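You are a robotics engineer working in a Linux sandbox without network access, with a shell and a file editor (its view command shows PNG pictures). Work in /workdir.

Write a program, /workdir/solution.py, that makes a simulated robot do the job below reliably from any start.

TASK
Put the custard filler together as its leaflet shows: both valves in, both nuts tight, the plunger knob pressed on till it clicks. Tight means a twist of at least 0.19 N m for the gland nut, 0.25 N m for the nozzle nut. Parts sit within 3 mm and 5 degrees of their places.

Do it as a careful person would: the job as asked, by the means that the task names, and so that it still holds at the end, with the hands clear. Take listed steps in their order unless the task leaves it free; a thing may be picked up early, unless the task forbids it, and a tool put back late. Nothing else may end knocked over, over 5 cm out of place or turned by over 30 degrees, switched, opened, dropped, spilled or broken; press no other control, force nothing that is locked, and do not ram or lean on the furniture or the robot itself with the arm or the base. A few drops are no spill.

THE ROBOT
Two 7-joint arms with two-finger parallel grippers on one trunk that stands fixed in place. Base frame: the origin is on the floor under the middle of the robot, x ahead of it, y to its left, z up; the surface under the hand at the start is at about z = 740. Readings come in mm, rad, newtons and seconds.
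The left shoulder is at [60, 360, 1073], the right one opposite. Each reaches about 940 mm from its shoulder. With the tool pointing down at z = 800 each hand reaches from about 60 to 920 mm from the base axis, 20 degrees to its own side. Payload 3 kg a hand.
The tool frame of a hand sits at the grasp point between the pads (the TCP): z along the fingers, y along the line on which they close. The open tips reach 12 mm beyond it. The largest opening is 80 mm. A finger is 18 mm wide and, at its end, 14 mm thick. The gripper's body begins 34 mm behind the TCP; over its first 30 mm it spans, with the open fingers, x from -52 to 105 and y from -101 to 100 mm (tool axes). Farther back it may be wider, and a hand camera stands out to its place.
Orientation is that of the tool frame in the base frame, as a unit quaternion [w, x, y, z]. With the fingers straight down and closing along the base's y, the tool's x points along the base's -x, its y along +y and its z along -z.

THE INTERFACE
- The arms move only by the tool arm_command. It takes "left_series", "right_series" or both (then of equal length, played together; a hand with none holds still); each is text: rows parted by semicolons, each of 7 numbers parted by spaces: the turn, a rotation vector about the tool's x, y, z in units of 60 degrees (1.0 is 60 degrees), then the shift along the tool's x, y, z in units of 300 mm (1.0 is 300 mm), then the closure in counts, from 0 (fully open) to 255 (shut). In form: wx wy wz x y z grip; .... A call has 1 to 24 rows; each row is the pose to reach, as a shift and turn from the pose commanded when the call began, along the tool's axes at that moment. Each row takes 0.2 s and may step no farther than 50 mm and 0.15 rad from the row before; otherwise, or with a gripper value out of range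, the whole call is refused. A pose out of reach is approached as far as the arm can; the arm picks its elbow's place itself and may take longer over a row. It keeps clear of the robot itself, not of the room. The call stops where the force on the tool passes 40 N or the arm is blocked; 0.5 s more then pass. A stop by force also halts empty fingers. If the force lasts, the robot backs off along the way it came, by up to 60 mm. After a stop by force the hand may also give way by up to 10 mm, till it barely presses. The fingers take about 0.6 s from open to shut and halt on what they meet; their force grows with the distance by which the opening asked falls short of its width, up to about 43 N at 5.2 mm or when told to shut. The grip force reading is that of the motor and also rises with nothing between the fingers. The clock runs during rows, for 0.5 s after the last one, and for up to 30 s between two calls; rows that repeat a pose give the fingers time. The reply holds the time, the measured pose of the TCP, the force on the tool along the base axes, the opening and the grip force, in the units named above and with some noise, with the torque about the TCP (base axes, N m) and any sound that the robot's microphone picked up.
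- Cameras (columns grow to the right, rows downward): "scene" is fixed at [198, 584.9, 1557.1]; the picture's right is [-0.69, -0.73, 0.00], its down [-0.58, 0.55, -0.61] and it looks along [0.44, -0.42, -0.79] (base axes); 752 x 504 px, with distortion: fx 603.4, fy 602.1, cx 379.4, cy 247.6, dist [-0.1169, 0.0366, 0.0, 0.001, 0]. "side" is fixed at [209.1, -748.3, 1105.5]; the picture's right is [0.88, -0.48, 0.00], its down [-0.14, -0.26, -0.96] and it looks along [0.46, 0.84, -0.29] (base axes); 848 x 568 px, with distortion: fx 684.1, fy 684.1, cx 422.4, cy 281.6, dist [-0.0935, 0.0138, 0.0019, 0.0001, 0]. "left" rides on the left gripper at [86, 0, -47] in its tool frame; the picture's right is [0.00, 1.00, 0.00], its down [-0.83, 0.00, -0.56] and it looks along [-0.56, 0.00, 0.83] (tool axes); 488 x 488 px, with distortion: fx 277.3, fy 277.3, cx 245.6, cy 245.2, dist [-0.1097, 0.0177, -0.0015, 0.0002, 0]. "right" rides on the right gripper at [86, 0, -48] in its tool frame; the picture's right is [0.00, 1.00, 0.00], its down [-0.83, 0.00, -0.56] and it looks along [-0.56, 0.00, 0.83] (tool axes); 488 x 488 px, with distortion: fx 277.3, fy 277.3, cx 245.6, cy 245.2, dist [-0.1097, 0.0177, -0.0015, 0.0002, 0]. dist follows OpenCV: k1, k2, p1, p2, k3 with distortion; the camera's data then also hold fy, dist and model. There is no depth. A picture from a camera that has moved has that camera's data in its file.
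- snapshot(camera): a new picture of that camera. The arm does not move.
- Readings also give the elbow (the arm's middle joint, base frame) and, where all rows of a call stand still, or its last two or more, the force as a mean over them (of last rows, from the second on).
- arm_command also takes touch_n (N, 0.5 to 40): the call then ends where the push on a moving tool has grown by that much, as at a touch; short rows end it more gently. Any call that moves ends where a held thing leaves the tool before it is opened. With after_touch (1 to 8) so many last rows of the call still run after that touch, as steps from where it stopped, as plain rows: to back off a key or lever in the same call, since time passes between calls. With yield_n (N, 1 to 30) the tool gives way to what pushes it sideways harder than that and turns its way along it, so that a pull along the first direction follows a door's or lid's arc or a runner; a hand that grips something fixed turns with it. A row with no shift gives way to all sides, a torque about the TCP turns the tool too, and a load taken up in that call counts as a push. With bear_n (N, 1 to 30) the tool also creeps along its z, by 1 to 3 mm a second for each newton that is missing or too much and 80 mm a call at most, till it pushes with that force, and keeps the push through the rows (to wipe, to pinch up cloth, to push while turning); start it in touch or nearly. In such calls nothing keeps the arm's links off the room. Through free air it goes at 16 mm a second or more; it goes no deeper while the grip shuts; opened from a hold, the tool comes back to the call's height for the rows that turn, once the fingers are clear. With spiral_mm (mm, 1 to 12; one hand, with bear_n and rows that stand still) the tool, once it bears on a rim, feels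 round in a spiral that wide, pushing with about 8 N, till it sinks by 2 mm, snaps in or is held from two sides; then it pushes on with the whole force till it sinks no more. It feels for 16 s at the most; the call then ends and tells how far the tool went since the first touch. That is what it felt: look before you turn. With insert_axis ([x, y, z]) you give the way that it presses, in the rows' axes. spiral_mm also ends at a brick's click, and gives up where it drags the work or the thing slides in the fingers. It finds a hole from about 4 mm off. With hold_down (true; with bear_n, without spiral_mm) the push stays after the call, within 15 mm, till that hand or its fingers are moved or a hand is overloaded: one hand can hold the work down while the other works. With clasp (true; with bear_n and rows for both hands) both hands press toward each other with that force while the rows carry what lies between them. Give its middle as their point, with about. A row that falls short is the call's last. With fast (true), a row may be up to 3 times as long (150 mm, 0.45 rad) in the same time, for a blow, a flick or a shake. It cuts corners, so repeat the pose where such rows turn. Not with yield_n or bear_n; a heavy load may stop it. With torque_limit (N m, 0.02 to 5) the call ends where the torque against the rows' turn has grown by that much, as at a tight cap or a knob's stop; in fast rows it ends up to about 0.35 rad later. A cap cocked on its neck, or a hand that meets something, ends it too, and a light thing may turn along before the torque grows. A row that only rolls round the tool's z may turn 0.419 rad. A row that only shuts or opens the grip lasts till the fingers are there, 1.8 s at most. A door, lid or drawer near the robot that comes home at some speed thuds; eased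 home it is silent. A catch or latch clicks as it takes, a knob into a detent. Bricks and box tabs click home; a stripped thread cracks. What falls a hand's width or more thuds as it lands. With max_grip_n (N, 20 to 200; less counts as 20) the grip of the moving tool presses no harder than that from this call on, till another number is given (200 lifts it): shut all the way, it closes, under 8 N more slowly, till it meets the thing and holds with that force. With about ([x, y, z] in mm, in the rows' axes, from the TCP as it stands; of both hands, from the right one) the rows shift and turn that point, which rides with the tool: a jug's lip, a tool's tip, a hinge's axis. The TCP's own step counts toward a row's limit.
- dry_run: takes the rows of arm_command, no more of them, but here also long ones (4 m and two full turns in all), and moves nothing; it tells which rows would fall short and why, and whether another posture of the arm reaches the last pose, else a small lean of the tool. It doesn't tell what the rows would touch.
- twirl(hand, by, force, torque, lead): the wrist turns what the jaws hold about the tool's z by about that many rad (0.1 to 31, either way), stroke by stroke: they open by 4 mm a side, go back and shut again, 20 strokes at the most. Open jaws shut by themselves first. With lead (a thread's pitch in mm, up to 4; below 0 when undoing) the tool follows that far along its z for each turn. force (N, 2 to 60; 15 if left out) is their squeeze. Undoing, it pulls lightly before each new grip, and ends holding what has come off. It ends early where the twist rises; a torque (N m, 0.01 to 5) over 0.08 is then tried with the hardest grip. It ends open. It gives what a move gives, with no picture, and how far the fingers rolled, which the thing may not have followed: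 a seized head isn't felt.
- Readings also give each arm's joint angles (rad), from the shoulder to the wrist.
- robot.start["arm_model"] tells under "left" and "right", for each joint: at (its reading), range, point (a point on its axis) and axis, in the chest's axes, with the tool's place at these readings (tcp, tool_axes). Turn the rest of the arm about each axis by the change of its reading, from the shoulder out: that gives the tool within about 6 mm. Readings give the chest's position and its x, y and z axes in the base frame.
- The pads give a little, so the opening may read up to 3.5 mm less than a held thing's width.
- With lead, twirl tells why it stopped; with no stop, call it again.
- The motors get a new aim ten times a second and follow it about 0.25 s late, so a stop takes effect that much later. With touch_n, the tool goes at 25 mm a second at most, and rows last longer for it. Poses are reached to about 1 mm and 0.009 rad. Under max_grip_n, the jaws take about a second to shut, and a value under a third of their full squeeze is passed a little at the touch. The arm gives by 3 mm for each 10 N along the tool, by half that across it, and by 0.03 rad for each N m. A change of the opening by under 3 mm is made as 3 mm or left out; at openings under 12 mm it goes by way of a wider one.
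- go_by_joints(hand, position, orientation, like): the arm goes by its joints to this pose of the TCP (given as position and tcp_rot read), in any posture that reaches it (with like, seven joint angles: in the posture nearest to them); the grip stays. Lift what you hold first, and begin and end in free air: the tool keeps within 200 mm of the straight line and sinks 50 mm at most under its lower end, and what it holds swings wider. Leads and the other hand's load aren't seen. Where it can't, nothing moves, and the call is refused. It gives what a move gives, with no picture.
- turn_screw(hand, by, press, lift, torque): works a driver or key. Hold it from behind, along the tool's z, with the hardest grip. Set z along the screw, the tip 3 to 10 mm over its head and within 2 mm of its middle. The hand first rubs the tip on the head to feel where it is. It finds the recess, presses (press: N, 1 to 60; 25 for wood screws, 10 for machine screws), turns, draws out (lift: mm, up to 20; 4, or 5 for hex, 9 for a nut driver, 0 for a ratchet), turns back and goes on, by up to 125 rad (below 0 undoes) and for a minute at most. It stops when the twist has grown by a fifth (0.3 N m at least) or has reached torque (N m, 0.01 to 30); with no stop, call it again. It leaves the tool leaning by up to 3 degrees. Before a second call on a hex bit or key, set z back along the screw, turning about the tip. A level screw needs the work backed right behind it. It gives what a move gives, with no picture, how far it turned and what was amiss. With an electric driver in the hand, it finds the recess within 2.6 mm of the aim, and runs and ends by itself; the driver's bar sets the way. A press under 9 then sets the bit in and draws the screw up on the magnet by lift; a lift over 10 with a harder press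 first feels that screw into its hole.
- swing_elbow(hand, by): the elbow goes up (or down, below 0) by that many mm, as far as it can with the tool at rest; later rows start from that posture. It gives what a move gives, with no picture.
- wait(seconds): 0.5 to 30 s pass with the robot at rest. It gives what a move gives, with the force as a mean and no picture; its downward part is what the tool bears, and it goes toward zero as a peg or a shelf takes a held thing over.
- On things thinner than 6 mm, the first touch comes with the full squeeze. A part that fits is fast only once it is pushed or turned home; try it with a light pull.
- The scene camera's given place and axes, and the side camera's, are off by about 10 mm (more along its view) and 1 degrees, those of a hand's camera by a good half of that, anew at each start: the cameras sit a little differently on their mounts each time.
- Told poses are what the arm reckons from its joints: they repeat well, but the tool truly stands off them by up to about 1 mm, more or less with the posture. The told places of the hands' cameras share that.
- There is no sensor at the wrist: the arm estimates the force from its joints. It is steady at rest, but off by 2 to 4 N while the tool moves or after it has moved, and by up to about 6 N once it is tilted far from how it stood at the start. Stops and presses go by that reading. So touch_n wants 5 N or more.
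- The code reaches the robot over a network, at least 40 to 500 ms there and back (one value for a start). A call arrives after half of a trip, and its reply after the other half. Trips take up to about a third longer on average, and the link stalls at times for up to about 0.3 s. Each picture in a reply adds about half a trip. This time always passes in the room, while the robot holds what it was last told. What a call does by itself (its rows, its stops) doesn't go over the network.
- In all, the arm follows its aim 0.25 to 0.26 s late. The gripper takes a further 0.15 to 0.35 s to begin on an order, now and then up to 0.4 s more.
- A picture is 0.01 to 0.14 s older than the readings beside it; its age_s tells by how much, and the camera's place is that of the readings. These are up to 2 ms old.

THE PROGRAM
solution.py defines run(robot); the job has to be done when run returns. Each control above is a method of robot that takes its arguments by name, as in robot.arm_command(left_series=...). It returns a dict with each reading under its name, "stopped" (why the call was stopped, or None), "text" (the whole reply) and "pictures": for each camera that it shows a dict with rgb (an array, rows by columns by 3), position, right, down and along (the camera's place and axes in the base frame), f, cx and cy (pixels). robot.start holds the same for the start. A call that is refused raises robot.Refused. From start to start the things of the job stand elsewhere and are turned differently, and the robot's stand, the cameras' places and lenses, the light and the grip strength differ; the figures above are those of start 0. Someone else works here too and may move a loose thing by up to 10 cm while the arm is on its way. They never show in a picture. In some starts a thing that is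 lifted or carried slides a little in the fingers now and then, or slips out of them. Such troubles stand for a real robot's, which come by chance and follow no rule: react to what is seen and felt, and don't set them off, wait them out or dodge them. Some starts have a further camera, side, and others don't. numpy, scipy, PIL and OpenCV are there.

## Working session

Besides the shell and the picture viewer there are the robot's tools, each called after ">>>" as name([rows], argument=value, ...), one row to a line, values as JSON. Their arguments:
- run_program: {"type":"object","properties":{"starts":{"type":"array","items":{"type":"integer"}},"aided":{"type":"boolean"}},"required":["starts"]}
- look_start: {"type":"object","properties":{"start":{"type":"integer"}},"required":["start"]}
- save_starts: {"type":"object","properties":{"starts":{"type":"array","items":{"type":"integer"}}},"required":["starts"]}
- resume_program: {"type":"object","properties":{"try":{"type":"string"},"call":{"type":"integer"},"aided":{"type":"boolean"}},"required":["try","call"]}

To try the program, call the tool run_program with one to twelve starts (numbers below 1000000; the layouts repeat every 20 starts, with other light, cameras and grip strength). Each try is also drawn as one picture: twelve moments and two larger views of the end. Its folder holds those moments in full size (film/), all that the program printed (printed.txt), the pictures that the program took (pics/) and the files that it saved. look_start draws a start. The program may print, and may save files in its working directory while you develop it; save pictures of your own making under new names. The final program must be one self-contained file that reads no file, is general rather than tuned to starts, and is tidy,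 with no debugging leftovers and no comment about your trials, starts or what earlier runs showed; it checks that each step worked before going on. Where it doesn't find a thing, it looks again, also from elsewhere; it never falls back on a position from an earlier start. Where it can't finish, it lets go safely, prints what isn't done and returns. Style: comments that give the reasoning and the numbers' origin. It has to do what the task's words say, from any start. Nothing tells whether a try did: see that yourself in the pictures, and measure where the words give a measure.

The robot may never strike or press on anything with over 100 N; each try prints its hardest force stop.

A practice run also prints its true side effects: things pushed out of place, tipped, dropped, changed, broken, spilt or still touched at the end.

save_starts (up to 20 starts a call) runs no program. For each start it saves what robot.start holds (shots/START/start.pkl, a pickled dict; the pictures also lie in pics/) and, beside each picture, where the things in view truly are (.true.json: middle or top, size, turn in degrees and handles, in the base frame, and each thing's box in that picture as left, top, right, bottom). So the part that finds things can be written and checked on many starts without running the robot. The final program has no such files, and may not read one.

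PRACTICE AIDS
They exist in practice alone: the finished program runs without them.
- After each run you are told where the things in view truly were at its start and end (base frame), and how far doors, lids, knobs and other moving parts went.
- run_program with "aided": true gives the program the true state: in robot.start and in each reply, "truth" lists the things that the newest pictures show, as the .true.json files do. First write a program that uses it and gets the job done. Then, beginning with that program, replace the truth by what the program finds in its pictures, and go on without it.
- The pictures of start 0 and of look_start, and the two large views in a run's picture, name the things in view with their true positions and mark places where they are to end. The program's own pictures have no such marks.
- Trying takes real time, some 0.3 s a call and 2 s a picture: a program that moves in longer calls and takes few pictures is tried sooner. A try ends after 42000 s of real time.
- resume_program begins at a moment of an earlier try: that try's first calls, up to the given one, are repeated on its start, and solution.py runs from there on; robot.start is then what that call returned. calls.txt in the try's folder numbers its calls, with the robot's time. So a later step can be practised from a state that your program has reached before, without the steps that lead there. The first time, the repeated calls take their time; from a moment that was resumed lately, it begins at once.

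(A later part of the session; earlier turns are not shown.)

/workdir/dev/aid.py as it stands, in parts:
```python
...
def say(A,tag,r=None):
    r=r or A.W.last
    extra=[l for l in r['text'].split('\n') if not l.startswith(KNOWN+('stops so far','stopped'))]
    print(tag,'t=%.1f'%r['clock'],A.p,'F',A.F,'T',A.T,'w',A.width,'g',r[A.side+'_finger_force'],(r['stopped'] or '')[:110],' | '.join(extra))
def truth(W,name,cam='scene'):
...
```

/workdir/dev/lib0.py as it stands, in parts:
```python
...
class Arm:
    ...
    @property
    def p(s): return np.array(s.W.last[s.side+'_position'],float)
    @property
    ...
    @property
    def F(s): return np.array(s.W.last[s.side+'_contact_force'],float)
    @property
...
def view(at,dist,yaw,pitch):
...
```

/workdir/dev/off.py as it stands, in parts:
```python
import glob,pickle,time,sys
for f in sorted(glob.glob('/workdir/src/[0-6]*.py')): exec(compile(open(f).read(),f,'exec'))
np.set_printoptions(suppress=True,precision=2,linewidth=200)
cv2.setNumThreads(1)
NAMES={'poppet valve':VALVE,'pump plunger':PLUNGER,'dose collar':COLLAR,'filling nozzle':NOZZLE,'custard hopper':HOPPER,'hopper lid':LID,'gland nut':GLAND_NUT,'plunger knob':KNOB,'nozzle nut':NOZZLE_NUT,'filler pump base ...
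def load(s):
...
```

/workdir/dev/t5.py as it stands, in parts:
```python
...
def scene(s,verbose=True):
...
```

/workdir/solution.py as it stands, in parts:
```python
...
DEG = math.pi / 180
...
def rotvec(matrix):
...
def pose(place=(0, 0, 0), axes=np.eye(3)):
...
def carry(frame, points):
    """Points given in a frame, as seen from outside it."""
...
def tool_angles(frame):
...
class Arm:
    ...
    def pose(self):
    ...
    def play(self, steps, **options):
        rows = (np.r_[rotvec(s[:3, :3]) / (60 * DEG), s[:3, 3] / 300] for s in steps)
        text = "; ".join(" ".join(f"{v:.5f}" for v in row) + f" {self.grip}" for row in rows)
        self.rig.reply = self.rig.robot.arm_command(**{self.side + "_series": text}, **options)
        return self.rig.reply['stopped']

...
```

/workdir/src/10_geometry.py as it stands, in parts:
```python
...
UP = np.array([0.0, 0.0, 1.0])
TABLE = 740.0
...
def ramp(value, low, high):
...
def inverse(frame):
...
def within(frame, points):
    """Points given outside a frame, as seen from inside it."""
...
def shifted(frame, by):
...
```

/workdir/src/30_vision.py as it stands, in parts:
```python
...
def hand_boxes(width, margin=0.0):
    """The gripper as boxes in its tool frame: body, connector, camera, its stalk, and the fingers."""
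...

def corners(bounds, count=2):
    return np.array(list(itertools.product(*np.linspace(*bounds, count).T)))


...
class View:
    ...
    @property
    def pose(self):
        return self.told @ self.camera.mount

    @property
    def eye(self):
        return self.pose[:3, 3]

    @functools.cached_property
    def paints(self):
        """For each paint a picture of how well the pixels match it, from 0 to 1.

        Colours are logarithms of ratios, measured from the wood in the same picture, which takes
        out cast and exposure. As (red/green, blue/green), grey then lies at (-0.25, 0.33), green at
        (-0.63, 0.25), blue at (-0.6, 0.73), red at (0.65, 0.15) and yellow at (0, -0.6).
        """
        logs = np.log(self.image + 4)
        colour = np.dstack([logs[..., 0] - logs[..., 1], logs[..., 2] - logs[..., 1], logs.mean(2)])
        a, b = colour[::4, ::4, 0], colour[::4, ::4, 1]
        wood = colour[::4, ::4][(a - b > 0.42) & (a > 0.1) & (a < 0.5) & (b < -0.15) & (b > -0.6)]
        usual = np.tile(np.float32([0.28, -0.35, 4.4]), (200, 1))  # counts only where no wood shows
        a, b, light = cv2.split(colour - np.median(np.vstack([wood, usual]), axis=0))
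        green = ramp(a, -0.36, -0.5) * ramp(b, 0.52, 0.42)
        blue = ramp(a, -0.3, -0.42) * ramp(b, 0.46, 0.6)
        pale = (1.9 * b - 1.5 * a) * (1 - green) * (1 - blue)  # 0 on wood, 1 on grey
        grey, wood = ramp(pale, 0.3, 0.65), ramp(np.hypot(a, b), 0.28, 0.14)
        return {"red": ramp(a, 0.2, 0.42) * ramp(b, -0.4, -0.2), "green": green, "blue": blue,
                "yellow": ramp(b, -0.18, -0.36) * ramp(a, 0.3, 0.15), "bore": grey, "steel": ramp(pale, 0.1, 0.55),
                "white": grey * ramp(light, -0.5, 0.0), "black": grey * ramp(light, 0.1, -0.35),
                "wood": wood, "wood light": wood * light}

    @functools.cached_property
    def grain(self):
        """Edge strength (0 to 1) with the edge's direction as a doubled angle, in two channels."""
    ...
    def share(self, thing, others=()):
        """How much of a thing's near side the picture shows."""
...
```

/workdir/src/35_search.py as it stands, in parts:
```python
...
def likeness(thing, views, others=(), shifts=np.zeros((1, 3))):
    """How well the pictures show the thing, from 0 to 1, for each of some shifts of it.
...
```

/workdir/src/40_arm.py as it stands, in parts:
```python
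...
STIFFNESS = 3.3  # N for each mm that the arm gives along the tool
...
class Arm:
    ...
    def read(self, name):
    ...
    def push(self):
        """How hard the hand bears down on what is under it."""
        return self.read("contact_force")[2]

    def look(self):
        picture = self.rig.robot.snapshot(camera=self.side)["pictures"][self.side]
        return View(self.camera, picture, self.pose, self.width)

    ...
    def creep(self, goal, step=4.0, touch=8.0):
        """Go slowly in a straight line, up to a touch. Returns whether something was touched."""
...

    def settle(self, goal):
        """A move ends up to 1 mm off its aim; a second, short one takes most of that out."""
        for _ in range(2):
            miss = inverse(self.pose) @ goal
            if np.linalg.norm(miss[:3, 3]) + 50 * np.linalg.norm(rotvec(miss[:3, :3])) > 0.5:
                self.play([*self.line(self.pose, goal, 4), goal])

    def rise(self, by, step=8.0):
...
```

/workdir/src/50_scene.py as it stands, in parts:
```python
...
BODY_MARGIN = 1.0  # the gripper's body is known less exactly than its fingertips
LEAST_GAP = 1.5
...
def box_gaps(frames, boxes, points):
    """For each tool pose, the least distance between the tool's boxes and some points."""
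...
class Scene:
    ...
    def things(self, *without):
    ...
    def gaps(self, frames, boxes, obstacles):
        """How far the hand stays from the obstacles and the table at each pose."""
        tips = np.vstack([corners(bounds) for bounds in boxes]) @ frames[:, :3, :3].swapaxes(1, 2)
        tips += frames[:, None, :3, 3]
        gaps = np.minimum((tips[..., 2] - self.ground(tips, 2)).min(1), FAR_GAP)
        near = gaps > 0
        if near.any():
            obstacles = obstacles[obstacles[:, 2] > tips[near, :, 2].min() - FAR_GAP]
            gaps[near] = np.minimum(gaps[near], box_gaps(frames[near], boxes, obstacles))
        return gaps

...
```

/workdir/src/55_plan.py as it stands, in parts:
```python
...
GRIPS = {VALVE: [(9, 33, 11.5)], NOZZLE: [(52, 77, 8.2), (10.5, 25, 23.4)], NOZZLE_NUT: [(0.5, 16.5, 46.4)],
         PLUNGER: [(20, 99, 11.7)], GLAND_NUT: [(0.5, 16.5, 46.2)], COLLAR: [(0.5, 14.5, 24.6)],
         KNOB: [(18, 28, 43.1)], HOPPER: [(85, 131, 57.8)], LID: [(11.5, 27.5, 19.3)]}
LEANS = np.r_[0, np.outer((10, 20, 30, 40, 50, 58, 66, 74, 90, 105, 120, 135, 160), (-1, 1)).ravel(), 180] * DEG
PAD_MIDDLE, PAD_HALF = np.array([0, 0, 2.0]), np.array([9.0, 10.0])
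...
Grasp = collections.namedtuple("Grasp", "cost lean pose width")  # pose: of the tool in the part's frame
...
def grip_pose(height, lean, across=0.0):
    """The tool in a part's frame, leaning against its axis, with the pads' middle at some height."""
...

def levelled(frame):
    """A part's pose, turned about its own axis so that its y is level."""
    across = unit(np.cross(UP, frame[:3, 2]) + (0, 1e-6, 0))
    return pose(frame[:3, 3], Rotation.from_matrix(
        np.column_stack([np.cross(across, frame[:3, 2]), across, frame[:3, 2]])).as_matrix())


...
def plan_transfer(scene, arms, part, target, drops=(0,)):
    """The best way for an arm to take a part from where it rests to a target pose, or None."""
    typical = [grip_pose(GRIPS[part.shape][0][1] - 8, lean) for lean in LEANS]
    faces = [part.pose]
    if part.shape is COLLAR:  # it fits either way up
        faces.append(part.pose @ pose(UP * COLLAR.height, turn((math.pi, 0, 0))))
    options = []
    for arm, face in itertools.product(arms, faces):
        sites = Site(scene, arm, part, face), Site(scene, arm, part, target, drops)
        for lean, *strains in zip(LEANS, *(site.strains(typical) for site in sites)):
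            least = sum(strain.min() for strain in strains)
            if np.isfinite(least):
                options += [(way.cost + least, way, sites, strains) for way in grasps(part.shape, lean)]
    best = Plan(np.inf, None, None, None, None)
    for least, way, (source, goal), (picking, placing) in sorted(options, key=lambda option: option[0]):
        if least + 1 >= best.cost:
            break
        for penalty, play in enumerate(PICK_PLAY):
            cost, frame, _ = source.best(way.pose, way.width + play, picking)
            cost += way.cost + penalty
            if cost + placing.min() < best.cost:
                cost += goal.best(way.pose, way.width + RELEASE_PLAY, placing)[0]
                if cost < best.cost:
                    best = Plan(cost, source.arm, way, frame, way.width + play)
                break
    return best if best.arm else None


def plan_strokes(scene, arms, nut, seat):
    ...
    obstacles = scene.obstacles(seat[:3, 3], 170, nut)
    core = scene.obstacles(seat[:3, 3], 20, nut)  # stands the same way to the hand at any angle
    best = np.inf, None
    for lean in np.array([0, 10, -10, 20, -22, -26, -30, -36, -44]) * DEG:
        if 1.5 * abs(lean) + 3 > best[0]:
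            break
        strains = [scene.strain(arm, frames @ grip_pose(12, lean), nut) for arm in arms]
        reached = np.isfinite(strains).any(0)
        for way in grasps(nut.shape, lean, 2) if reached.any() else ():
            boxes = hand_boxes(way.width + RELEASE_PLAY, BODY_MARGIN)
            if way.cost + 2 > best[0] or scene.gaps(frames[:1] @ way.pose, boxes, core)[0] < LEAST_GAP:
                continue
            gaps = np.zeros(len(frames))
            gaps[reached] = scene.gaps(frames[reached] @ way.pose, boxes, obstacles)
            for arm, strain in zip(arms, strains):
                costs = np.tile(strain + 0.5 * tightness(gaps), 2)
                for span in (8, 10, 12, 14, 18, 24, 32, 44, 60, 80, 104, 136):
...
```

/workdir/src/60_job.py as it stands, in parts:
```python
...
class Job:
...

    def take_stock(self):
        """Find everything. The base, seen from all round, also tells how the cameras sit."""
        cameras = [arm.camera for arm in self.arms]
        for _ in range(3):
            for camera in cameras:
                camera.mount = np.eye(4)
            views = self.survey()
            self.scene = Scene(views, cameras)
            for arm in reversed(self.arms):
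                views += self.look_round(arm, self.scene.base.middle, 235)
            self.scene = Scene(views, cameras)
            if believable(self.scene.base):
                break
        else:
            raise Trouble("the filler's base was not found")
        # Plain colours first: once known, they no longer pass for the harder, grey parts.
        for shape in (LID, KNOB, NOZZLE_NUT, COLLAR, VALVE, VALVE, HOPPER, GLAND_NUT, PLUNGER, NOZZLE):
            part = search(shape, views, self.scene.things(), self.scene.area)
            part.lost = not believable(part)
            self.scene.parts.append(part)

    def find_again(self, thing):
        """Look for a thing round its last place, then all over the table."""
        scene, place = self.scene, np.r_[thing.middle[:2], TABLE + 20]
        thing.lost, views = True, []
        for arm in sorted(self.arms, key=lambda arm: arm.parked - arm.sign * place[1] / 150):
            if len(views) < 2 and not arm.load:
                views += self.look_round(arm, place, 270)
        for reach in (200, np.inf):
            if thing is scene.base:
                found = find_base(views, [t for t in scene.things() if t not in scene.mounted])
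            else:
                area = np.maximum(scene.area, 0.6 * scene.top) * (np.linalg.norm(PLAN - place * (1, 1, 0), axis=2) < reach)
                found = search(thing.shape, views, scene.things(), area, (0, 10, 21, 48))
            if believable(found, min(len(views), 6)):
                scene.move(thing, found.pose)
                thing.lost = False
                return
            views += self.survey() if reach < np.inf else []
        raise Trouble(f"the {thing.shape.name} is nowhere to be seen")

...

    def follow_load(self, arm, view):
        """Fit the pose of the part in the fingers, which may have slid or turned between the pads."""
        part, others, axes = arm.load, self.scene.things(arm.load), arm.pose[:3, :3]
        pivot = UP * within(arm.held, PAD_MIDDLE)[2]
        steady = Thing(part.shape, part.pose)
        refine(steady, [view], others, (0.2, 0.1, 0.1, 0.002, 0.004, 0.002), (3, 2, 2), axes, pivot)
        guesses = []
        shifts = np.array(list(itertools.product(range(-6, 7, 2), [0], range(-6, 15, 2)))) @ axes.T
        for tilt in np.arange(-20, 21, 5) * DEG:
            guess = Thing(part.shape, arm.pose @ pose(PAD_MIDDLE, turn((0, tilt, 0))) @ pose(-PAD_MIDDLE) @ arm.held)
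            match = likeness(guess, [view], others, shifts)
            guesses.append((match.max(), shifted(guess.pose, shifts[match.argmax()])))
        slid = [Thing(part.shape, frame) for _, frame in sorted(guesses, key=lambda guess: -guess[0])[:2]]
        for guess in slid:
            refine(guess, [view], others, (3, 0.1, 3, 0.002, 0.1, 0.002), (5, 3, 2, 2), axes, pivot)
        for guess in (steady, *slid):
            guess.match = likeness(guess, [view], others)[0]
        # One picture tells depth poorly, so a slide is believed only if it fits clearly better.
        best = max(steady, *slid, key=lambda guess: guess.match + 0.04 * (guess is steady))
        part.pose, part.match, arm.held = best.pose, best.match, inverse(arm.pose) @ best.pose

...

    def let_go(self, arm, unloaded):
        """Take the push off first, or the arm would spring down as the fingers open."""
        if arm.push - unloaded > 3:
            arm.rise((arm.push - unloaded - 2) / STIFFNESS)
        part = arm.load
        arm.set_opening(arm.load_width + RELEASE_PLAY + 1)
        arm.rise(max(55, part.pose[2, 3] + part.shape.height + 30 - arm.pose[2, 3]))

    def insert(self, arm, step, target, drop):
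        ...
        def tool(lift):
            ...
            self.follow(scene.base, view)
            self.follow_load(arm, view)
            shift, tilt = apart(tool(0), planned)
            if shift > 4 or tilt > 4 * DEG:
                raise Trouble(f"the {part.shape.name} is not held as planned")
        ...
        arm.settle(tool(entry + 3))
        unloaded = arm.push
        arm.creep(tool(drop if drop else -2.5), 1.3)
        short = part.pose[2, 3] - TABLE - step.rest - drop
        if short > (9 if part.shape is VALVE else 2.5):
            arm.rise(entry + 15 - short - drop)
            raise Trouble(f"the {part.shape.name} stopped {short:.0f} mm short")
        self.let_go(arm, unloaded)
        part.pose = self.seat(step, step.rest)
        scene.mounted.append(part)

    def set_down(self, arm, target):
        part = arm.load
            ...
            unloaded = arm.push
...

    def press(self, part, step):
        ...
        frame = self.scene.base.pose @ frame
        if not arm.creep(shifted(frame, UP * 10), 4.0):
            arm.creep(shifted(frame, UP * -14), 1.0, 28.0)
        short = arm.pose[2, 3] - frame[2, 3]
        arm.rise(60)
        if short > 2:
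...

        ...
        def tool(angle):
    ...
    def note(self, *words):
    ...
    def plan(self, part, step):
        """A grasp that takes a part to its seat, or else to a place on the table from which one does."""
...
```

View /workdir/pics/a.png

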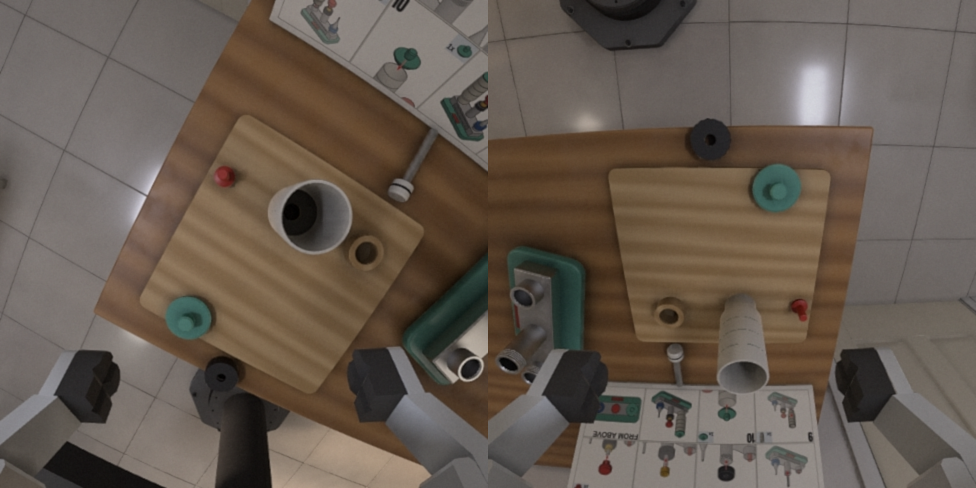

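```bash
cd /workdir; export OPENBLAS_NUM_THREADS=1; python - <<'E'
def sub(f,a,b):
    s=open('/workdir/src/'+f).read(); assert a in s,(f,a); open('/workdir/src/'+f,'w').write(s.replace(a,b))
s=open('/workdir/src/55_plan.py').read()
a=s.index('@functools.cache'); b=s.index('def levelled')
s=s[:a]+'''@functools.cache
def grasps(shape, zone, lean, fine=1):
    """Ways to hold a part by one zone at one lean, with its axis between the pads; the best first."""
    low, high, width = zone
    ways = []
    heights = np.arange(high + 6, low - 4, -(high - low) / 7 / fine)
    for across, height in itertools.product(np.arange(-9, 9.1, 3 / fine), heights):
        frame = grip_pose(height, lean, across)
        # The hold is the length of the line of contact, which counts less near a pad's border.
        contact = within(frame, UP * np.arange(low, high, 0.5)[:, None]) - PAD_MIDDLE
        hold = 0.5 * ramp((PAD_HALF - np.abs(contact[:, ::2])).min(1), 0, 4).sum()
        if hold > 3:
            ways.append(Grasp(12 / min(hold, 13) + 0.01 * abs(across) + 1.5 * min(abs(lean), 1), lean, frame, width))
    gaps = box_gaps(np.array([way.pose for way in ways]), hand_boxes(width + 4, BODY_MARGIN), shape.cloud)
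    return sorted((way for way, gap in zip(ways, gaps) if gap >= LEAST_GAP), key=lambda way: way.cost)


'''+s[b:]
s=s.replace('''    typical = [grip_pose(GRIPS[part.shape][0][1] - 8, lean) for lean in LEANS]
''','''    kinds = list(itertools.product(GRIPS[part.shape], LEANS))
    typical = [grip_pose((low + high) / 2, lean) for (low, high, _), lean in kinds]
''')
s=s.replace("for lean, *strains in zip(LEANS, ","for kind, *strains in zip(kinds, ").replace("grasps(part.shape, lean)]","grasps(part.shape, *kind)]")
s=s.replace("grasps(nut.shape, lean, 2)","grasps(nut.shape, GRIPS[nut.shape][0], lean, 2)")
s=s.replace("PLUNGER: [(20, 99, 11.7)]","PLUNGER: [(68, 99, 11.7), (20, 50, 11.7), (3, 18, 25.8)]")
s=s.replace("HOPPER: [(85, 131, 57.8)]","HOPPER: [(100, 131, 57.8)]")
open('/workdir/src/55_plan.py','w').write(s)
sub('30_vision.py','''def corners(bounds, count=2):
    return np.array(list(itertools.product(*np.linspace(*bounds, count).T)))
''','''def corners(boxes, count=2):
    """The corners of some boxes, or a lattice of count points a side in each."""
    low, high = np.reshape(boxes, (-1, 2, 1, 3)).swapaxes(0, 1)
    return (low + (high - low) * np.indices([count] * 3).reshape(3, -1).T / (count - 1)).reshape(-1, 3)
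''')
s=open('/workdir/src/50_scene.py').read().replace("np.vstack([corners(bounds) for bounds in boxes])","corners(boxes)"); open('/workdir/src/50_scene.py','w').write(s)
E
(python dev/t11.py $(seq 100 109) > /tmp/a.txt &  python dev/t11.py $(seq 110 119) > /tmp/b.txt; wait); cat /tmp/a.txt /tmp/b.txt
```

```text
100 val:r0 val^104:r58/c14/d9 noz:r0 nut:r-40/c6(r-36,104) plu:l0 gla:l0(l0,136) col:r0 kno:r0 hop:l0 lid:l0 t14
101 val:l0/c4 val:r30/c6/d3 noz:r30 nut:r-30/c7(r-26,8) plu^95[via l105 [538, -76] z-0]:r74/c8 gla:l0(l0,136) col:r10/c5 kno:r10 hop:l0 lid:l0 t17
102 val:l0/c4 val^105[via l-105 [684, 40] z-0]:l58/c14/d9 noz:r0 nut:r-40/c5(r-44,80) plu:r0 gla:l0(l0,136) col^91:r74/c8 kno:r0 hop:l0 lid:l0 t15
103 val:r10/c5 val:r0 noz:r0 nut:r-40/c6(l-36,104) plu:r0 gla:l0(r0,136) col:r0/c4 kno:r0 hop:l20 lid:r10 t12
104 val:r0 val:r0 noz:r0 nut:r-40/c5(r-36,80) plu:r0 gla:l0(l0,136) col:r0 kno:r0 hop:l0 lid:l0 t15
105 val:r0/c4 val:r0 noz:r0 nut:r-40/c6(l-36,104) plu:r0 gla:l0(l0,136) col:l0/c4 kno:r0 hop:l0 lid:r0 t15
106 val:l0 val:l0/c4 noz:l0 nut:l-40/c6(l-30,44) plu:l0 gla^19:r0(l0,136) col:r0/c4 kno:r10 hop:l0 lid:l0 t17
107 val:r0 val:l0 noz:r0 nut:r-40/c5(r-36,80) plu:l0 gla:l20/c4(l0,136) col^32:r20/c5 kno:r0 hop:l0 lid:r0 t13
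108 val:r0 val:r0 noz:r0 nut:r-40/c6(r-36,104) plu:l0 gla:r0(l0,136) col:r0 kno:r0 hop:l20 lid:r0 t13
109 val:l0/c4 val:l20/c6/d3 noz:r40 nut:r-40/c10/d3(l-26,8) plu^81[via l90 [534, -4] z-0]:l74/c9 gla:l0(l0,136) col:l10/c5 kno:r20 hop:l0 lid:l0 t18
110 val:r0 val:l20/c5/d3 noz:r40 nut[via r0 [568, -20] z1]:l-40/c6(l-44,10) plu:l10 gla^15:l30(l0,136) col:r20/c5 kno:r20 hop:l0 lid:l0 t19
111 val^105:FAIL val:r0 noz:r0 nut:r-40/c6(r-36,104) plu:l0 gla^15:r0(r0,136) col:r0/c4 kno:r0 hop:l0 lid:r0 t15
112 val:l20/c6/d3 val:r0/c4 noz:r0 nut:r-40/c6(r-36,44) plu^96:l-74/c10 gla:l20(r20,104) col:r10/c5 kno:r20 hop:l10 lid^22:l20 t14
113 val:l0/c4 val:r0 noz:r0 nut:r-40/c5(r-36,60) plu:l0 gla:l0(l0,136) col:r10/c5 kno:r10 hop:l0 lid:l0 t15
114 val:r0/c4 val^106:FAIL noz:r30 nut:r-50/c6(l-44,60) plu:l0 gla:l0(l0,136) col:l0 kno:r20 hop:l10 lid^27:l20 t12
115 val:l0 val:r0/c4 noz:r0 nut:r-40/c5(r-44,44) plu:r0 gla^18:l-20(l0,136) col^90:r74/c7 kno:r0 hop:l0 lid:l0 t18
116 val:r0/c5 val:l0 noz:r0 nut:r-40/c5(r-36,104) plu^95:FAIL gla:l0(l0,136) col:r0/c4 kno:r0 hop:l20 lid:l20 t17
117 val:l0 val:r0 noz:r0 nut:r-40/c5(r-36,80) plu:l0 gla:l0(l0,136) col:r0 kno:r0 hop:l0 lid:r0 t14
118 val:l10/c5 val:r0 noz:r0 nut:r-40/c5(r-36,60) plu:r0 gla^18:r0(r0,136) col:r0 kno:r0 hop:l20 lid^17:l20 t15
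119 val:r0/c4 val:r0 noz:r0 nut:r-40/c5(r-36,80) plu:l0 gla:r0(l0,136) col:r0/c4 kno:r0 hop:l0 lid:l0 t16
```

```bash
cd /workdir; df -h . | tail -1; du -sh runs; ls runs/018_start119 runs/018_start119/pics | head -20; head -c 600 runs/018_start119/calls.txt
cat > dev/debug.py <<'E'


# ================= development only
import pickle, time, traceback
np.set_printoptions(suppress=True, precision=1, linewidth=200)
LOG = open('log.txt', 'w', buffering=1)
RECORD = []
TRUE_NAMES = {'poppet valve': VALVE, 'pump plunger': PLUNGER, 'dose collar': COLLAR, 'filling nozzle': NOZZLE, 'custard hopper': HOPPER, 'hopper lid': LID,
              'gland nut': GLAND_NUT, 'plunger knob': KNOB, 'nozzle nut': NOZZLE_NUT, 'filler pump base': BASE}
KEY = {id(v): k for k, v in list(globals().items()) if isinstance(v, Shape)}
STATE = dict(job=None, truth=[], shot=0)
def log(*a):
    j = STATE['job']; print('%6.1f' % float(j.rig.reply['clock']), *a, file=LOG)
def tilt_of(f): return math.degrees(math.acos(np.clip(f[2, 2], -1, 1)))
def err(thing):
    c = [t for t in STATE['truth'] if TRUE_NAMES.get(t['name']) is thing.shape and 'centre' in t]
    if not c: return ''
    t = min(c, key=lambda t: np.linalg.norm(thing.middle - t['centre']))
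    return 'err %s tilt %.1f/%s' % (thing.middle - t['centre'], tilt_of(thing.pose), t.get('tilt'))
class Spy:
    def __init__(s, robot): s._r = robot; s.start = robot.start; s.Refused = robot.Refused; s.n = 0
    def __getattr__(s, name):
        f = getattr(s._r, name)
        def call(**k):
            r = f(**k); s.n += 1
            if 'truth' in r and name == 'snapshot': STATE['truth'] = r['truth']
            if name == 'arm_command':
                side = 'left' if 'left_series' in k else 'right'
                heard = [l for l in r['text'].splitlines() if l.startswith('heard')]
                if (r['stopped'] and 'torque' not in r['stopped']) or heard:
                    log('   call', s.n, side, r['stopped'], heard, np.array(r[side + '_position']), 'F', np.array(r[side + '_contact_force']), 'w', r[side + '_width'])
            return r
        return call
def patch(cls, name):
    def deco(f):
        old = getattr(cls, name); setattr(cls, name, lambda *a, **k: f(old, *a, **k))
    return deco
@patch(Arm, 'look')
def _(old, arm):
    v = old(arm); j = STATE['job']; sc = j.scene; STATE['shot'] += 1; v.shot = STATE['shot']
    enc = lambda t: (KEY[id(t.shape)], t.pose.copy(), t.lost)
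    RECORD.append(dict(side=arm.side, told=v.told, focal=v.focal, centre=v.centre, lens=v.lens, tool=v.tool, width=v.width, mount=arm.camera.mount.copy(), truth=STATE['truth'],
                       png=cv2.imencode('.png', v.rgb)[1], things=[enc(t) for t in (sc.base, *sc.furniture, *sc.parts)] if sc else [], call=j.rig.robot.n,
                       load=sc.parts.index(arm.load) + 6 if arm.load else None))
    return v
@patch(Job, 'take_stock')
def _(old, j):
    old(j); log('stock cpu %.0f' % time.process_time(), ' '.join('%s %.2f' % (t.shape.name, t.match) for t in [j.scene.base] + j.scene.parts))
    d = j.scene; enc = lambda t: (KEY[id(t.shape)], t.pose)
    pickle.dump(dict(base=enc(d.base), furniture=[enc(t) for t in d.furniture], parts=[enc(t) for t in d.parts], top=d.top, covered=d.covered, cloth=d.cloth, area=d.area, mounts=[a.camera.mount for a in j.arms]), open('scene.pkl', 'wb'))
@patch(Job, 'follow')
def _(old, j, thing, view):
    b = thing.pose
    try: return old(j, thing, view)
    finally: log('  follow #%d' % view.shot, thing.shape.name, 'moved', thing.middle - carry(b, thing.shape.middle), 'share %.2f match %.2f' % (view.share(thing, j.scene.things(thing)), likeness(thing, [view], j.scene.things(thing))[0]), err(thing))
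@patch(Job, 'follow_load')
def _(old, j, arm, view):
    b = arm.held; r = old(j, arm, view); m = arm.load.shape.middle
    log('  load #%d' % view.shot, 'moved', carry(arm.held, m) - carry(b, m), 'turn %.1f' % (rotvec(arm.held[:3, :3] @ b[:3, :3].T)[1] / DEG), 'match %.2f' % arm.load.match, err(arm.load)); return r
@patch(Job, 'pick')
def _(old, j, part, plan):
    log('PICK', part.shape.name, 'call', j.rig.robot.n, plan.arm.side, 'lean %.0f cost %.1f' % (plan.grasp.lean / DEG, plan.cost), 'at', part.middle, 'tilt %.0f' % tilt_of(part.pose), 'tool', tool_angles(plan.frame) / DEG, 'grip', plan.grasp.pose[:3, 3])
    old(j, part, plan); log('  gripped width', plan.arm.width, 'force', plan.arm.read('finger_force'))
@patch(Job, 'let_go')
def _(old, j, arm, unloaded, *a):
    log('  let go: foot', within(j.scene.base.pose, arm.load.pose[:3, 3]), 'push %.1f' % (arm.push - unloaded), 'F', arm.read('contact_force')); return old(j, arm, unloaded, *a)
for name in ('insert', 'set_down', 'press', 'screw', 'find_again', 'hand_over', 'check', 'inspect'):
    if hasattr(Job, name):
        @patch(Job, name)
        def _(old, j, *a, name=name):
            t = next((x for x in a if isinstance(x, Thing)), None)
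            log(name.upper(), t.shape.name if t else '', 'call', j.rig.robot.n); r = old(j, *a)
            if name == 'find_again': log('  found', t.middle, 'tilt %.0f' % tilt_of(t.pose), err(t))
            return r
Job.note = lambda j, *a: log('  ', *a)
_init = Job.__init__
def init(j, robot): _init(j, robot); STATE['job'] = j
Job.__init__ = init
_print = print
def print(*a, **k):
    if 'file' not in k: log('>>>', *a)
    if 'file' in k or not str(a[0]).startswith('Trying'): _print(*a, **k)
_run = run
def run(robot):
    try: _run(Spy(robot))
    except Exception: log(traceback.format_exc()); raise
    finally: log('end cpu %.0f' % time.process_time()); pickle.dump(RECORD, open('views.pkl', 'wb'))
E
cat > mk.sh <<'E'
#!/bin/sh
cd /workdir; cat src/*.py dev/debug.py $1 > solution.py
E
chmod +x mk.sh; ./mk.sh
```

```text
/dev/vda        252G  2.2G   79G   3% /
552M	runs
runs/018_start119:
calls.txt
film
film.png
pics
printed.txt
solution.py
survey.pkl

runs/018_start119/pics:
000_left.json
000_left.png
000_right.json
000_right.png
000_scene.json
000_scene.png
000_side.json
000_side.png
004_left.json
004_left.png
1 2.1 s arm_command
2 6.1 s arm_command
3 6.5 s snapshot
4 9.8 s arm_command
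5 10.2 s snapshot
6 13.5 s arm_command
7 13.9 s snapshot
8 16.6 s arm_command
9 17.0 s snapshot
10 21.1 s arm_command
11 21.5 s snapshot
12 24.4 s arm_command
13 24.8 s snapshot
14 28.1 s arm_command
15 28.6 s snapshot
16 32.1 s arm_command
17 32.5 s snapshot
18 37.6 s arm_command
19 38.0 s snapshot
20 43.5 s arm_command
21 45.1 s arm_command
22 48.2 s arm_command
23 48.6 s snapshot
24 51.9 s arm_command
25 52.3 s snapshot
26 55.6 s arm_command
27 56.0 s snapshot
28 58.7 s arm_command
29 59.1 s snapshot
30 63.2 s arm_
```

>>> run_program(starts=[204], aided=true)

```text
start 204: the program ran to its end; ended at 355 s after 247 calls; force stops 0; side effects: filler valve is still touched; picture: runs/020_start204/film.png
truly, at the start (base frame, mm): filler pump base middle [604.0, 16.0, 796.0], turned -94.0 degrees; poppet valve middle [493.0, 51.0, 757.0], turned 37.0 degrees; poppet valve middle [537.0, -254.0, 767.0], turned -155.0 degrees; pump plunger middle [434.0, 295.0, 790.0], turned -9.0 degrees; dose collar middle [622.0, -450.0, 757.0], turned -5.0 degrees; filling nozzle middle [618.0, -256.0, 789.0], turned -48.0 degrees; custard hopper middle [629.0, 371.0, 816.0], turned -69.0 degrees; hopper lid middle [504.0, 426.0, 764.0], turned 76.0 degrees; gland nut middle [601.0, 459.0, 758.0], turned -90.0 degrees; plunger knob middle [649.0, -353.0, 766.0], turned -98.0 degrees; nozzle nut middle [565.0, -324.0, 758.0], turned 20.0 degrees; nozzle board middle [579.0, -313.0, 747.0], turned -98.0 degrees; hopper board middle [636.0, 346.0, 755.0], turned -80.0 degrees
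truly, at the end (base frame, mm): filler pump base middle [604.0, 16.0, 796.0], turned -94.0 degrees; poppet valve middle [469.0, 540.0, 1049.0], turned 76.0 degrees; poppet valve middle [537.0, -254.0, 767.0], turned -155.0 degrees; pump plunger middle [434.0, 295.0, 790.0], turned -9.0 degrees; dose collar middle [622.0, -450.0, 757.0], turned -5.0 degrees; filling nozzle middle [618.0, -256.0, 789.0], turned -48.0 degrees; custard hopper middle [629.0, 371.0, 816.0], turned -69.0 degrees; hopper lid middle [504.0, 426.0, 764.0], turned 76.0 degrees; gland nut middle [601.0, 459.0, 758.0], turned -90.0 degrees; plunger knob middle [649.0, -353.0, 766.0], turned -98.0 degrees; nozzle nut middle [565.0, -324.0, 758.0], turned 20.0 degrees; checked napkin middle [725.0, -594.0, 758.0], its own corners [[762.0, -561.0, 741.0], [821.0, -652.0, 741.0], [737.0, -691.0, 741.0], [595.0, -485.0, 741.0]], 28% lying open; nozzle board middle [579.0, -313.0, 747.0], turned -98.0 degrees; hopper board middle [636.0, 346.0, 755.0], turned -80.0 degrees
Not finished: the valve could not be fitted.
```

```bash
cd /workdir; cut -c1-220 runs/020_start204/log.txt | head -50
```

```text
 108.4 stock cpu 30 base 0.82 lid 0.81 knob 0.85 nozzle nut 0.89 collar 0.78 valve 0.81 valve 0.76 hopper 0.78 gland nut 0.65 plunger 0.54 nozzle 0.58
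 108.4 PICK valve call 86 left lean 0 cost 3.9 at [492.6  51.2 757.1] tilt 1 tool [-34.6   0.7  -0.2] grip [ 0.   0.  37.6]
 141.9   follow #19 valve moved [ 0.2 -0.2 -0. ] share 1.00 match 0.70 err [-0.2  0.   0.1] tilt 0.8/0
 149.0   follow #20 valve moved [ 0.2 -0.2  0. ] share 1.00 match 0.70 err [-0.  -0.2  0.1] tilt 0.8/0
 157.2   gripped width 10.5 force 27.2
 157.2 INSERT  call 98
 161.8   follow #21 base moved [ 0.5  0.  -0. ] share 1.00 match 0.67 err [ 0.4 -0.5  0.4] tilt 0.0/0
 161.8   load #21 moved [-0. -0. -0.] turn 0.0 match 0.67 err [ 0.2  0.2 -0. ] tilt 0.2/1
 165.9   follow #22 base moved [-0.2 -0.5  0. ] share 0.89 match 0.60 err [ 0.2 -1.   0.5] tilt 0.0/0
 165.9   load #22 moved [-0.1  0.1 -0. ] turn 0.0 match 0.66 err [-0.2 -0.5  0.3] tilt 0.2/1
 170.1    call 109 left stopped in row 11 (left hand): the force on the tool changed by as much as was asked; the commanded pose now lies on the row's line, as far along as the tool got [] [610.9  96.8 842.6] F [ 0.5 -1.
 174.2 >>> Trying again: the valve stopped 17 mm short.
 174.2 INSERT  call 110
 177.4   follow #23 base moved [ 0.   0.2 -0. ] share 1.00 match 0.68 err [ 0.2 -0.8  0.4] tilt 0.0/0
 177.4   load #23 moved [-0.1 -0.   0. ] turn -0.1 match 0.67 err [-0.8 -0.3  0.2] tilt 0.2/1
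 181.5   follow #24 base moved [ 0.1  0.  -0. ] share 0.89 match 0.61 err [ 0.3 -0.8  0.4] tilt 0.0/0
 181.5   load #24 moved [0. 0. 0.] turn -0.1 match 0.67 err [-0.1  0.3 -0.2] tilt 0.4/1
 185.8    call 121 left stopped in row 12 (left hand): the force on the tool changed by as much as was asked; the commanded pose now lies on the row's line, as far along as the tool got [] [610.9  96.4 842.1] F [ 0.1 -1.
 190.2 >>> Trying again: the valve stopped 16 mm short.
 190.2 INSERT  call 122
 193.4   follow #25 base moved [-0.2 -0.1 -0. ] share 1.00 match 0.68 err [ 0.1 -0.8  0.4] tilt 0.0/0
 193.4   load #25 moved [ 0.  -0.2 -0. ] turn 0.1 match 0.68 err [-0.3 -0.2  0.3] tilt 0.1/1
 197.5   follow #26 base moved [-0.1 -0.2  0. ] share 0.91 match 0.62 err [ 0.  -1.   0.4] tilt 0.0/0
 197.5   load #26 moved [ 0.2 -0.   0. ] turn 0.1 match 0.68 err [-0.4 -0.8 -0.1] tilt 0.1/1
 201.7    call 133 left stopped in row 11 (left hand): the force on the tool changed by as much as was asked; the commanded pose now lies on the row's line, as far along as the tool got [] [610.2  96.8 842.7] F [-0.1 -0.
 206.0 >>> Trying again: the valve stopped 17 mm short.
 206.0 INSERT  call 134
 209.2   follow #27 base moved [ 0.2  0.4 -0. ] share 1.00 match 0.67 err [ 0.2 -0.6  0.4] tilt 0.0/0
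 209.2   load #27 moved [-0.   0.1 -0. ] turn 0.0 match 0.66 err [-0.2  0.2  0.3] tilt 0.2/1
 213.3   follow #28 base moved [ 0.1 -0.1  0. ] share 0.86 match 0.60 err [ 0.4 -0.7  0.4] tilt 0.0/0
 213.3   load #28 moved [0.  0.1 0. ] turn 0.0 match 0.67 err [ 0.2 -0.5 -0.1] tilt 0.2/1
 215.2    call 143 left stopped in row 10 (left hand): the force on the tool changed by as much as was asked; the commanded pose now lies on the row's line, as far along as the tool got [] [611.1  96.9 843.1] F [-2.2 -1.
 219.4 >>> Trying again: the valve stopped 17 mm short.
 219.4 INSERT  call 144
 222.6   follow #29 base moved [ 0.  -0.2 -0. ] share 1.00 match 0.67 err [ 0.4 -1.   0.4] tilt 0.0/0
 222.6   load #29 moved [-0.1  0.1 -0. ] turn -0.0 match 0.67 err [-0.3 -0.8 -0.3] tilt 0.2/1
 226.7   follow #30 base moved [-0.1 -0.1  0. ] share 0.86 match 0.60 err [ 0.3 -1.   0.4] tilt 0.0/0
 226.7   load #30 moved [ 0.1 -0.  -0. ] turn 0.1 match 0.67 err [ 0.4 -0.  -0.2] tilt 0.4/1
 229.8    call 154 left stopped in row 10 (left hand): the force on the tool changed by as much as was asked; the commanded pose now lies on the row's line, as far along as the tool got [] [611.4  96.7 843.1] F [-0.8 -0.
 233.9 >>> Trying again: the valve stopped 17 mm short.
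 233.9 INSERT  call 155
 237.3   follow #31 base moved [-0.   0.3 -0. ] share 1.00 match 0.68 err [ 0.3 -0.7  0.4] tilt 0.0/0
 237.3   load #31 moved [-0.1  0.  -0. ] turn 0.0 match 0.68 err [-0.3 -0.3  0.1] tilt 0.3/1
 241.5   follow #32 base moved [-0.1 -0.2  0. ] share 0.91 match 0.62 err [ 0.2 -0.9  0.4] tilt 0.0/0
 241.5   load #32 moved [0.5 0.  0.1] turn 0.2 match 0.67 err [-0.8  0.1  0.5] tilt 0.1/1
 245.8    call 166 left stopped in row 11 (left hand): the force on the tool changed by as much as was asked; the commanded pose now lies on the row's line, as far along as the tool got [] [611.6  96.5 842.7] F [-0.3 -0.
 250.2 >>> Trying again: the valve stopped 17 mm short.
 250.2 INSERT  call 167
 253.4   follow #33 base moved [-0.  -0.2 -0. ] share 1.00 match 0.68 err [ 0.2 -1.1  0.4] tilt 0.0/0
 253.4   load #33 moved [-0.1 -0.2 -0. ] turn 0.0 match 0.66 err [-0.2  0.2  0.3] tilt 0.2/2
```

```bash
cd /workdir; grep ' call 1[0-9][0-9] left' runs/020_start204/log.txt | sed 's/stopped in.*got//' | head -5; sed -n 1,80p dev/e5.py | head -60; ls -t runs | head -30 | tr '\n' ' '
```

```text
 170.1    call 109 left  [] [610.9  96.8 842.6] F [ 0.5 -1.2 -0.2] w 10.5
 185.8    call 121 left  [] [610.9  96.4 842.1] F [ 0.1 -1.7 -0.7] w 10.9
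 201.7    call 133 left  [] [610.2  96.8 842.7] F [-0.1 -0.8  1.5] w 10.9
 215.2    call 143 left  [] [611.1  96.9 843.1] F [-2.2 -1.4 -0.2] w 10.9
 229.8    call 154 left  [] [611.4  96.7 843.1] F [-0.8 -0.8  1.3] w 10.9
def run(robot):
    W=World(robot); L=W.L; A=W.Rt; A.grip=255
    hold(A,max_grip_n=200); say(A,'s')
    for i in range(16):
        rel(A,-Z*1.5,2,hold=3); say(A,'push'); t=[t for t in robot.snapshot(camera='right')['truth'] if 'valve' in t['name']]; print('    ',t[-1]['centre'],t[-1]['tilt'])
        if A.F[2]>27: break
    rel(A,Z*3,2); A.jaw(30); rel(A,Z*50,3);truth(W,'valve','right')
020_start204 019_start0 018_start114 018_start118 018_start111 018_start116 018_start115 018_start101 018_start117 018_start119 018_start113 018_start112 017_start105 017_start107 017_start103 017_start108 017_start104 017_start102 017_start109 017_start100 017_start106 017_start110 016_start1 015_start1 014_start17 013_start17 012_start19 011_start19 010_start19 009_start19 
```

```bash
cd /workdir; python - <<'E'
def sub(f,a,b):
    s=open('/workdir/'+f).read(); assert a in s,(f,a); open('/workdir/'+f,'w').write(s.replace(a,b))
sub('src/40_arm.py','''    def settle(self, goal):''','''    def bear(self, depth, force, step=1.3):
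        """Go straight down by some mm, or until a push of about that force stays. Returns the push.

        The force reading jumps by some newtons as the arm starts to move, so a touch after which
        no push is left counts as none.
        """
        unloaded, floor = self.push, self.pose[2, 3] - depth
        for _ in range(5):
            left = force - max(0, self.push - unloaded)
            touched = self.creep(shifted(self.pose, UP * (floor - self.pose[2, 3])), step, max(left, 6))
            if not touched or self.push - unloaded > force - 5:
                break
        return self.push - unloaded

    def settle(self, goal):''')
sub('src/60_job.py','''        unloaded = arm.push
        arm.creep(tool(drop if drop else -2.5), 1.3)
        short = part.pose[2, 3] - TABLE - step.rest - drop
        if short > (9 if part.shape is VALVE else 2.5):''','''        push = arm.bear(entry + 3 - (drop or -3), 16 if part.shape in (VALVE, HOPPER) else 10)
        short = part.pose[2, 3] - TABLE - step.rest - drop
        if short > (17 - drop if part.shape is VALVE else 2.5):''')
sub('src/60_job.py','''        self.let_go(arm, unloaded)
        part.pose = self.seat''','''        self.let_go(arm, push)
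        part.pose = self.seat''')
sub('src/60_job.py','''    def let_go(self, arm, unloaded):''','''    def let_go(self, arm, push):''')
sub('src/60_job.py','''        if arm.push - unloaded > 3:
            arm.rise((arm.push - unloaded - 2) / STIFFNESS)''','''        if push > 4:
            arm.rise((push - 2) / STIFFNESS)''')
sub('src/60_job.py','''            unloaded = arm.push
            arm.creep(shifted(target, UP * -3) @ inverse(arm.held), 1.0, 6.0)
            self.let_go(arm, unloaded)
''','''            self.let_go(arm, arm.bear(8, 7, 1.0))
''')
sub('src/60_job.py','''        if not arm.creep(shifted(frame, UP * 10), 4.0):
            arm.creep(shifted(frame, UP * -14), 1.0, 28.0)
        short = arm.pose[2, 3] - frame[2, 3]
''','''        arm.creep(shifted(frame, UP * 8), 4.0)
        push = arm.bear(arm.pose[2, 3] - frame[2, 3] + 14, 30, 1.0)
        short = arm.pose[2, 3] - frame[2, 3]
        self.note("pressed", push, short)
''')
sub('dev/debug.py',"def _(old, j, arm, unloaded, *a):","def _(old, j, arm, push, *a):")
sub('dev/debug.py',"(arm.push - unloaded), 'F', arm.read('contact_force')); return old(j, arm, unloaded, *a)","push, 'F', arm.read('contact_force')); return old(j, arm, push, *a)")
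sub('dev/debug.py',"side, r['stopped'], heard,","side, (r['stopped'] or '').split(';')[0].replace('the force on the tool changed by as much as was asked','touch').replace('stopped in ','').replace(' (%s hand)' % side,''), heard or '',")
E
./mk.sh
```

```text
(no output)
```

>>> run_program(starts=[204], aided=true)

```text
start 204: the program ran to its end; ended at 1378 s after 740 calls; force stops 1, the hardest at 48 N; side effects: filler lid is still touched; picture: runs/021_start204/film.png
truly, at the start (base frame, mm): filler pump base middle [604.0, 16.0, 796.0], turned -94.0 degrees; poppet valve middle [493.0, 51.0, 757.0], turned 37.0 degrees; poppet valve middle [537.0, -254.0, 767.0], turned -155.0 degrees; pump plunger middle [434.0, 295.0, 790.0], turned -9.0 degrees; dose collar middle [622.0, -450.0, 757.0], turned -5.0 degrees; filling nozzle middle [618.0, -256.0, 789.0], turned -48.0 degrees; custard hopper middle [629.0, 371.0, 816.0], turned -69.0 degrees; hopper lid middle [504.0, 426.0, 764.0], turned 76.0 degrees; gland nut middle [601.0, 459.0, 758.0], turned -90.0 degrees; plunger knob middle [649.0, -353.0, 766.0], turned -98.0 degrees; nozzle nut middle [565.0, -324.0, 758.0], turned 20.0 degrees; nozzle board middle [579.0, -313.0, 747.0], turned -98.0 degrees; hopper board middle [636.0, 346.0, 755.0], turned -80.0 degrees
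truly, at the end (base frame, mm): filler pump base middle [590.0, 47.0, 796.0], turned -111.0 degrees; poppet valve middle [620.0, 123.0, 805.0], turned 29.0 degrees; poppet valve middle [561.0, -30.0, 805.0], turned -159.0 degrees; pump plunger middle [591.0, 47.0, 839.0], turned -30.0 degrees; dose collar middle [590.0, 47.0, 867.0], turned 100.0 degrees; filling nozzle middle [561.0, -29.0, 843.0], turned -41.0 degrees; custard hopper middle [620.0, 123.0, 856.0], turned -41.0 degrees; hopper lid middle [473.0, 541.0, 1058.0], turned 76.0 degrees; gland nut middle [590.0, 47.0, 851.0], turned 92.0 degrees; plunger knob middle [591.0, 47.0, 891.0], turned -68.0 degrees; nozzle nut middle [561.0, -30.0, 809.0], turned -73.0 degrees; checked napkin middle [725.0, -594.0, 758.0], its own corners [[762.0, -561.0, 741.0], [821.0, -652.0, 741.0], [737.0, -691.0, 741.0], [595.0, -485.0, 741.0]], 28% lying open; nozzle board middle [579.0, -313.0, 747.0], turned -98.0 degrees; hopper board middle [636.0, 346.0, 755.0], turned -80.0 degrees
Not finished: the lid could not be fitted.
```

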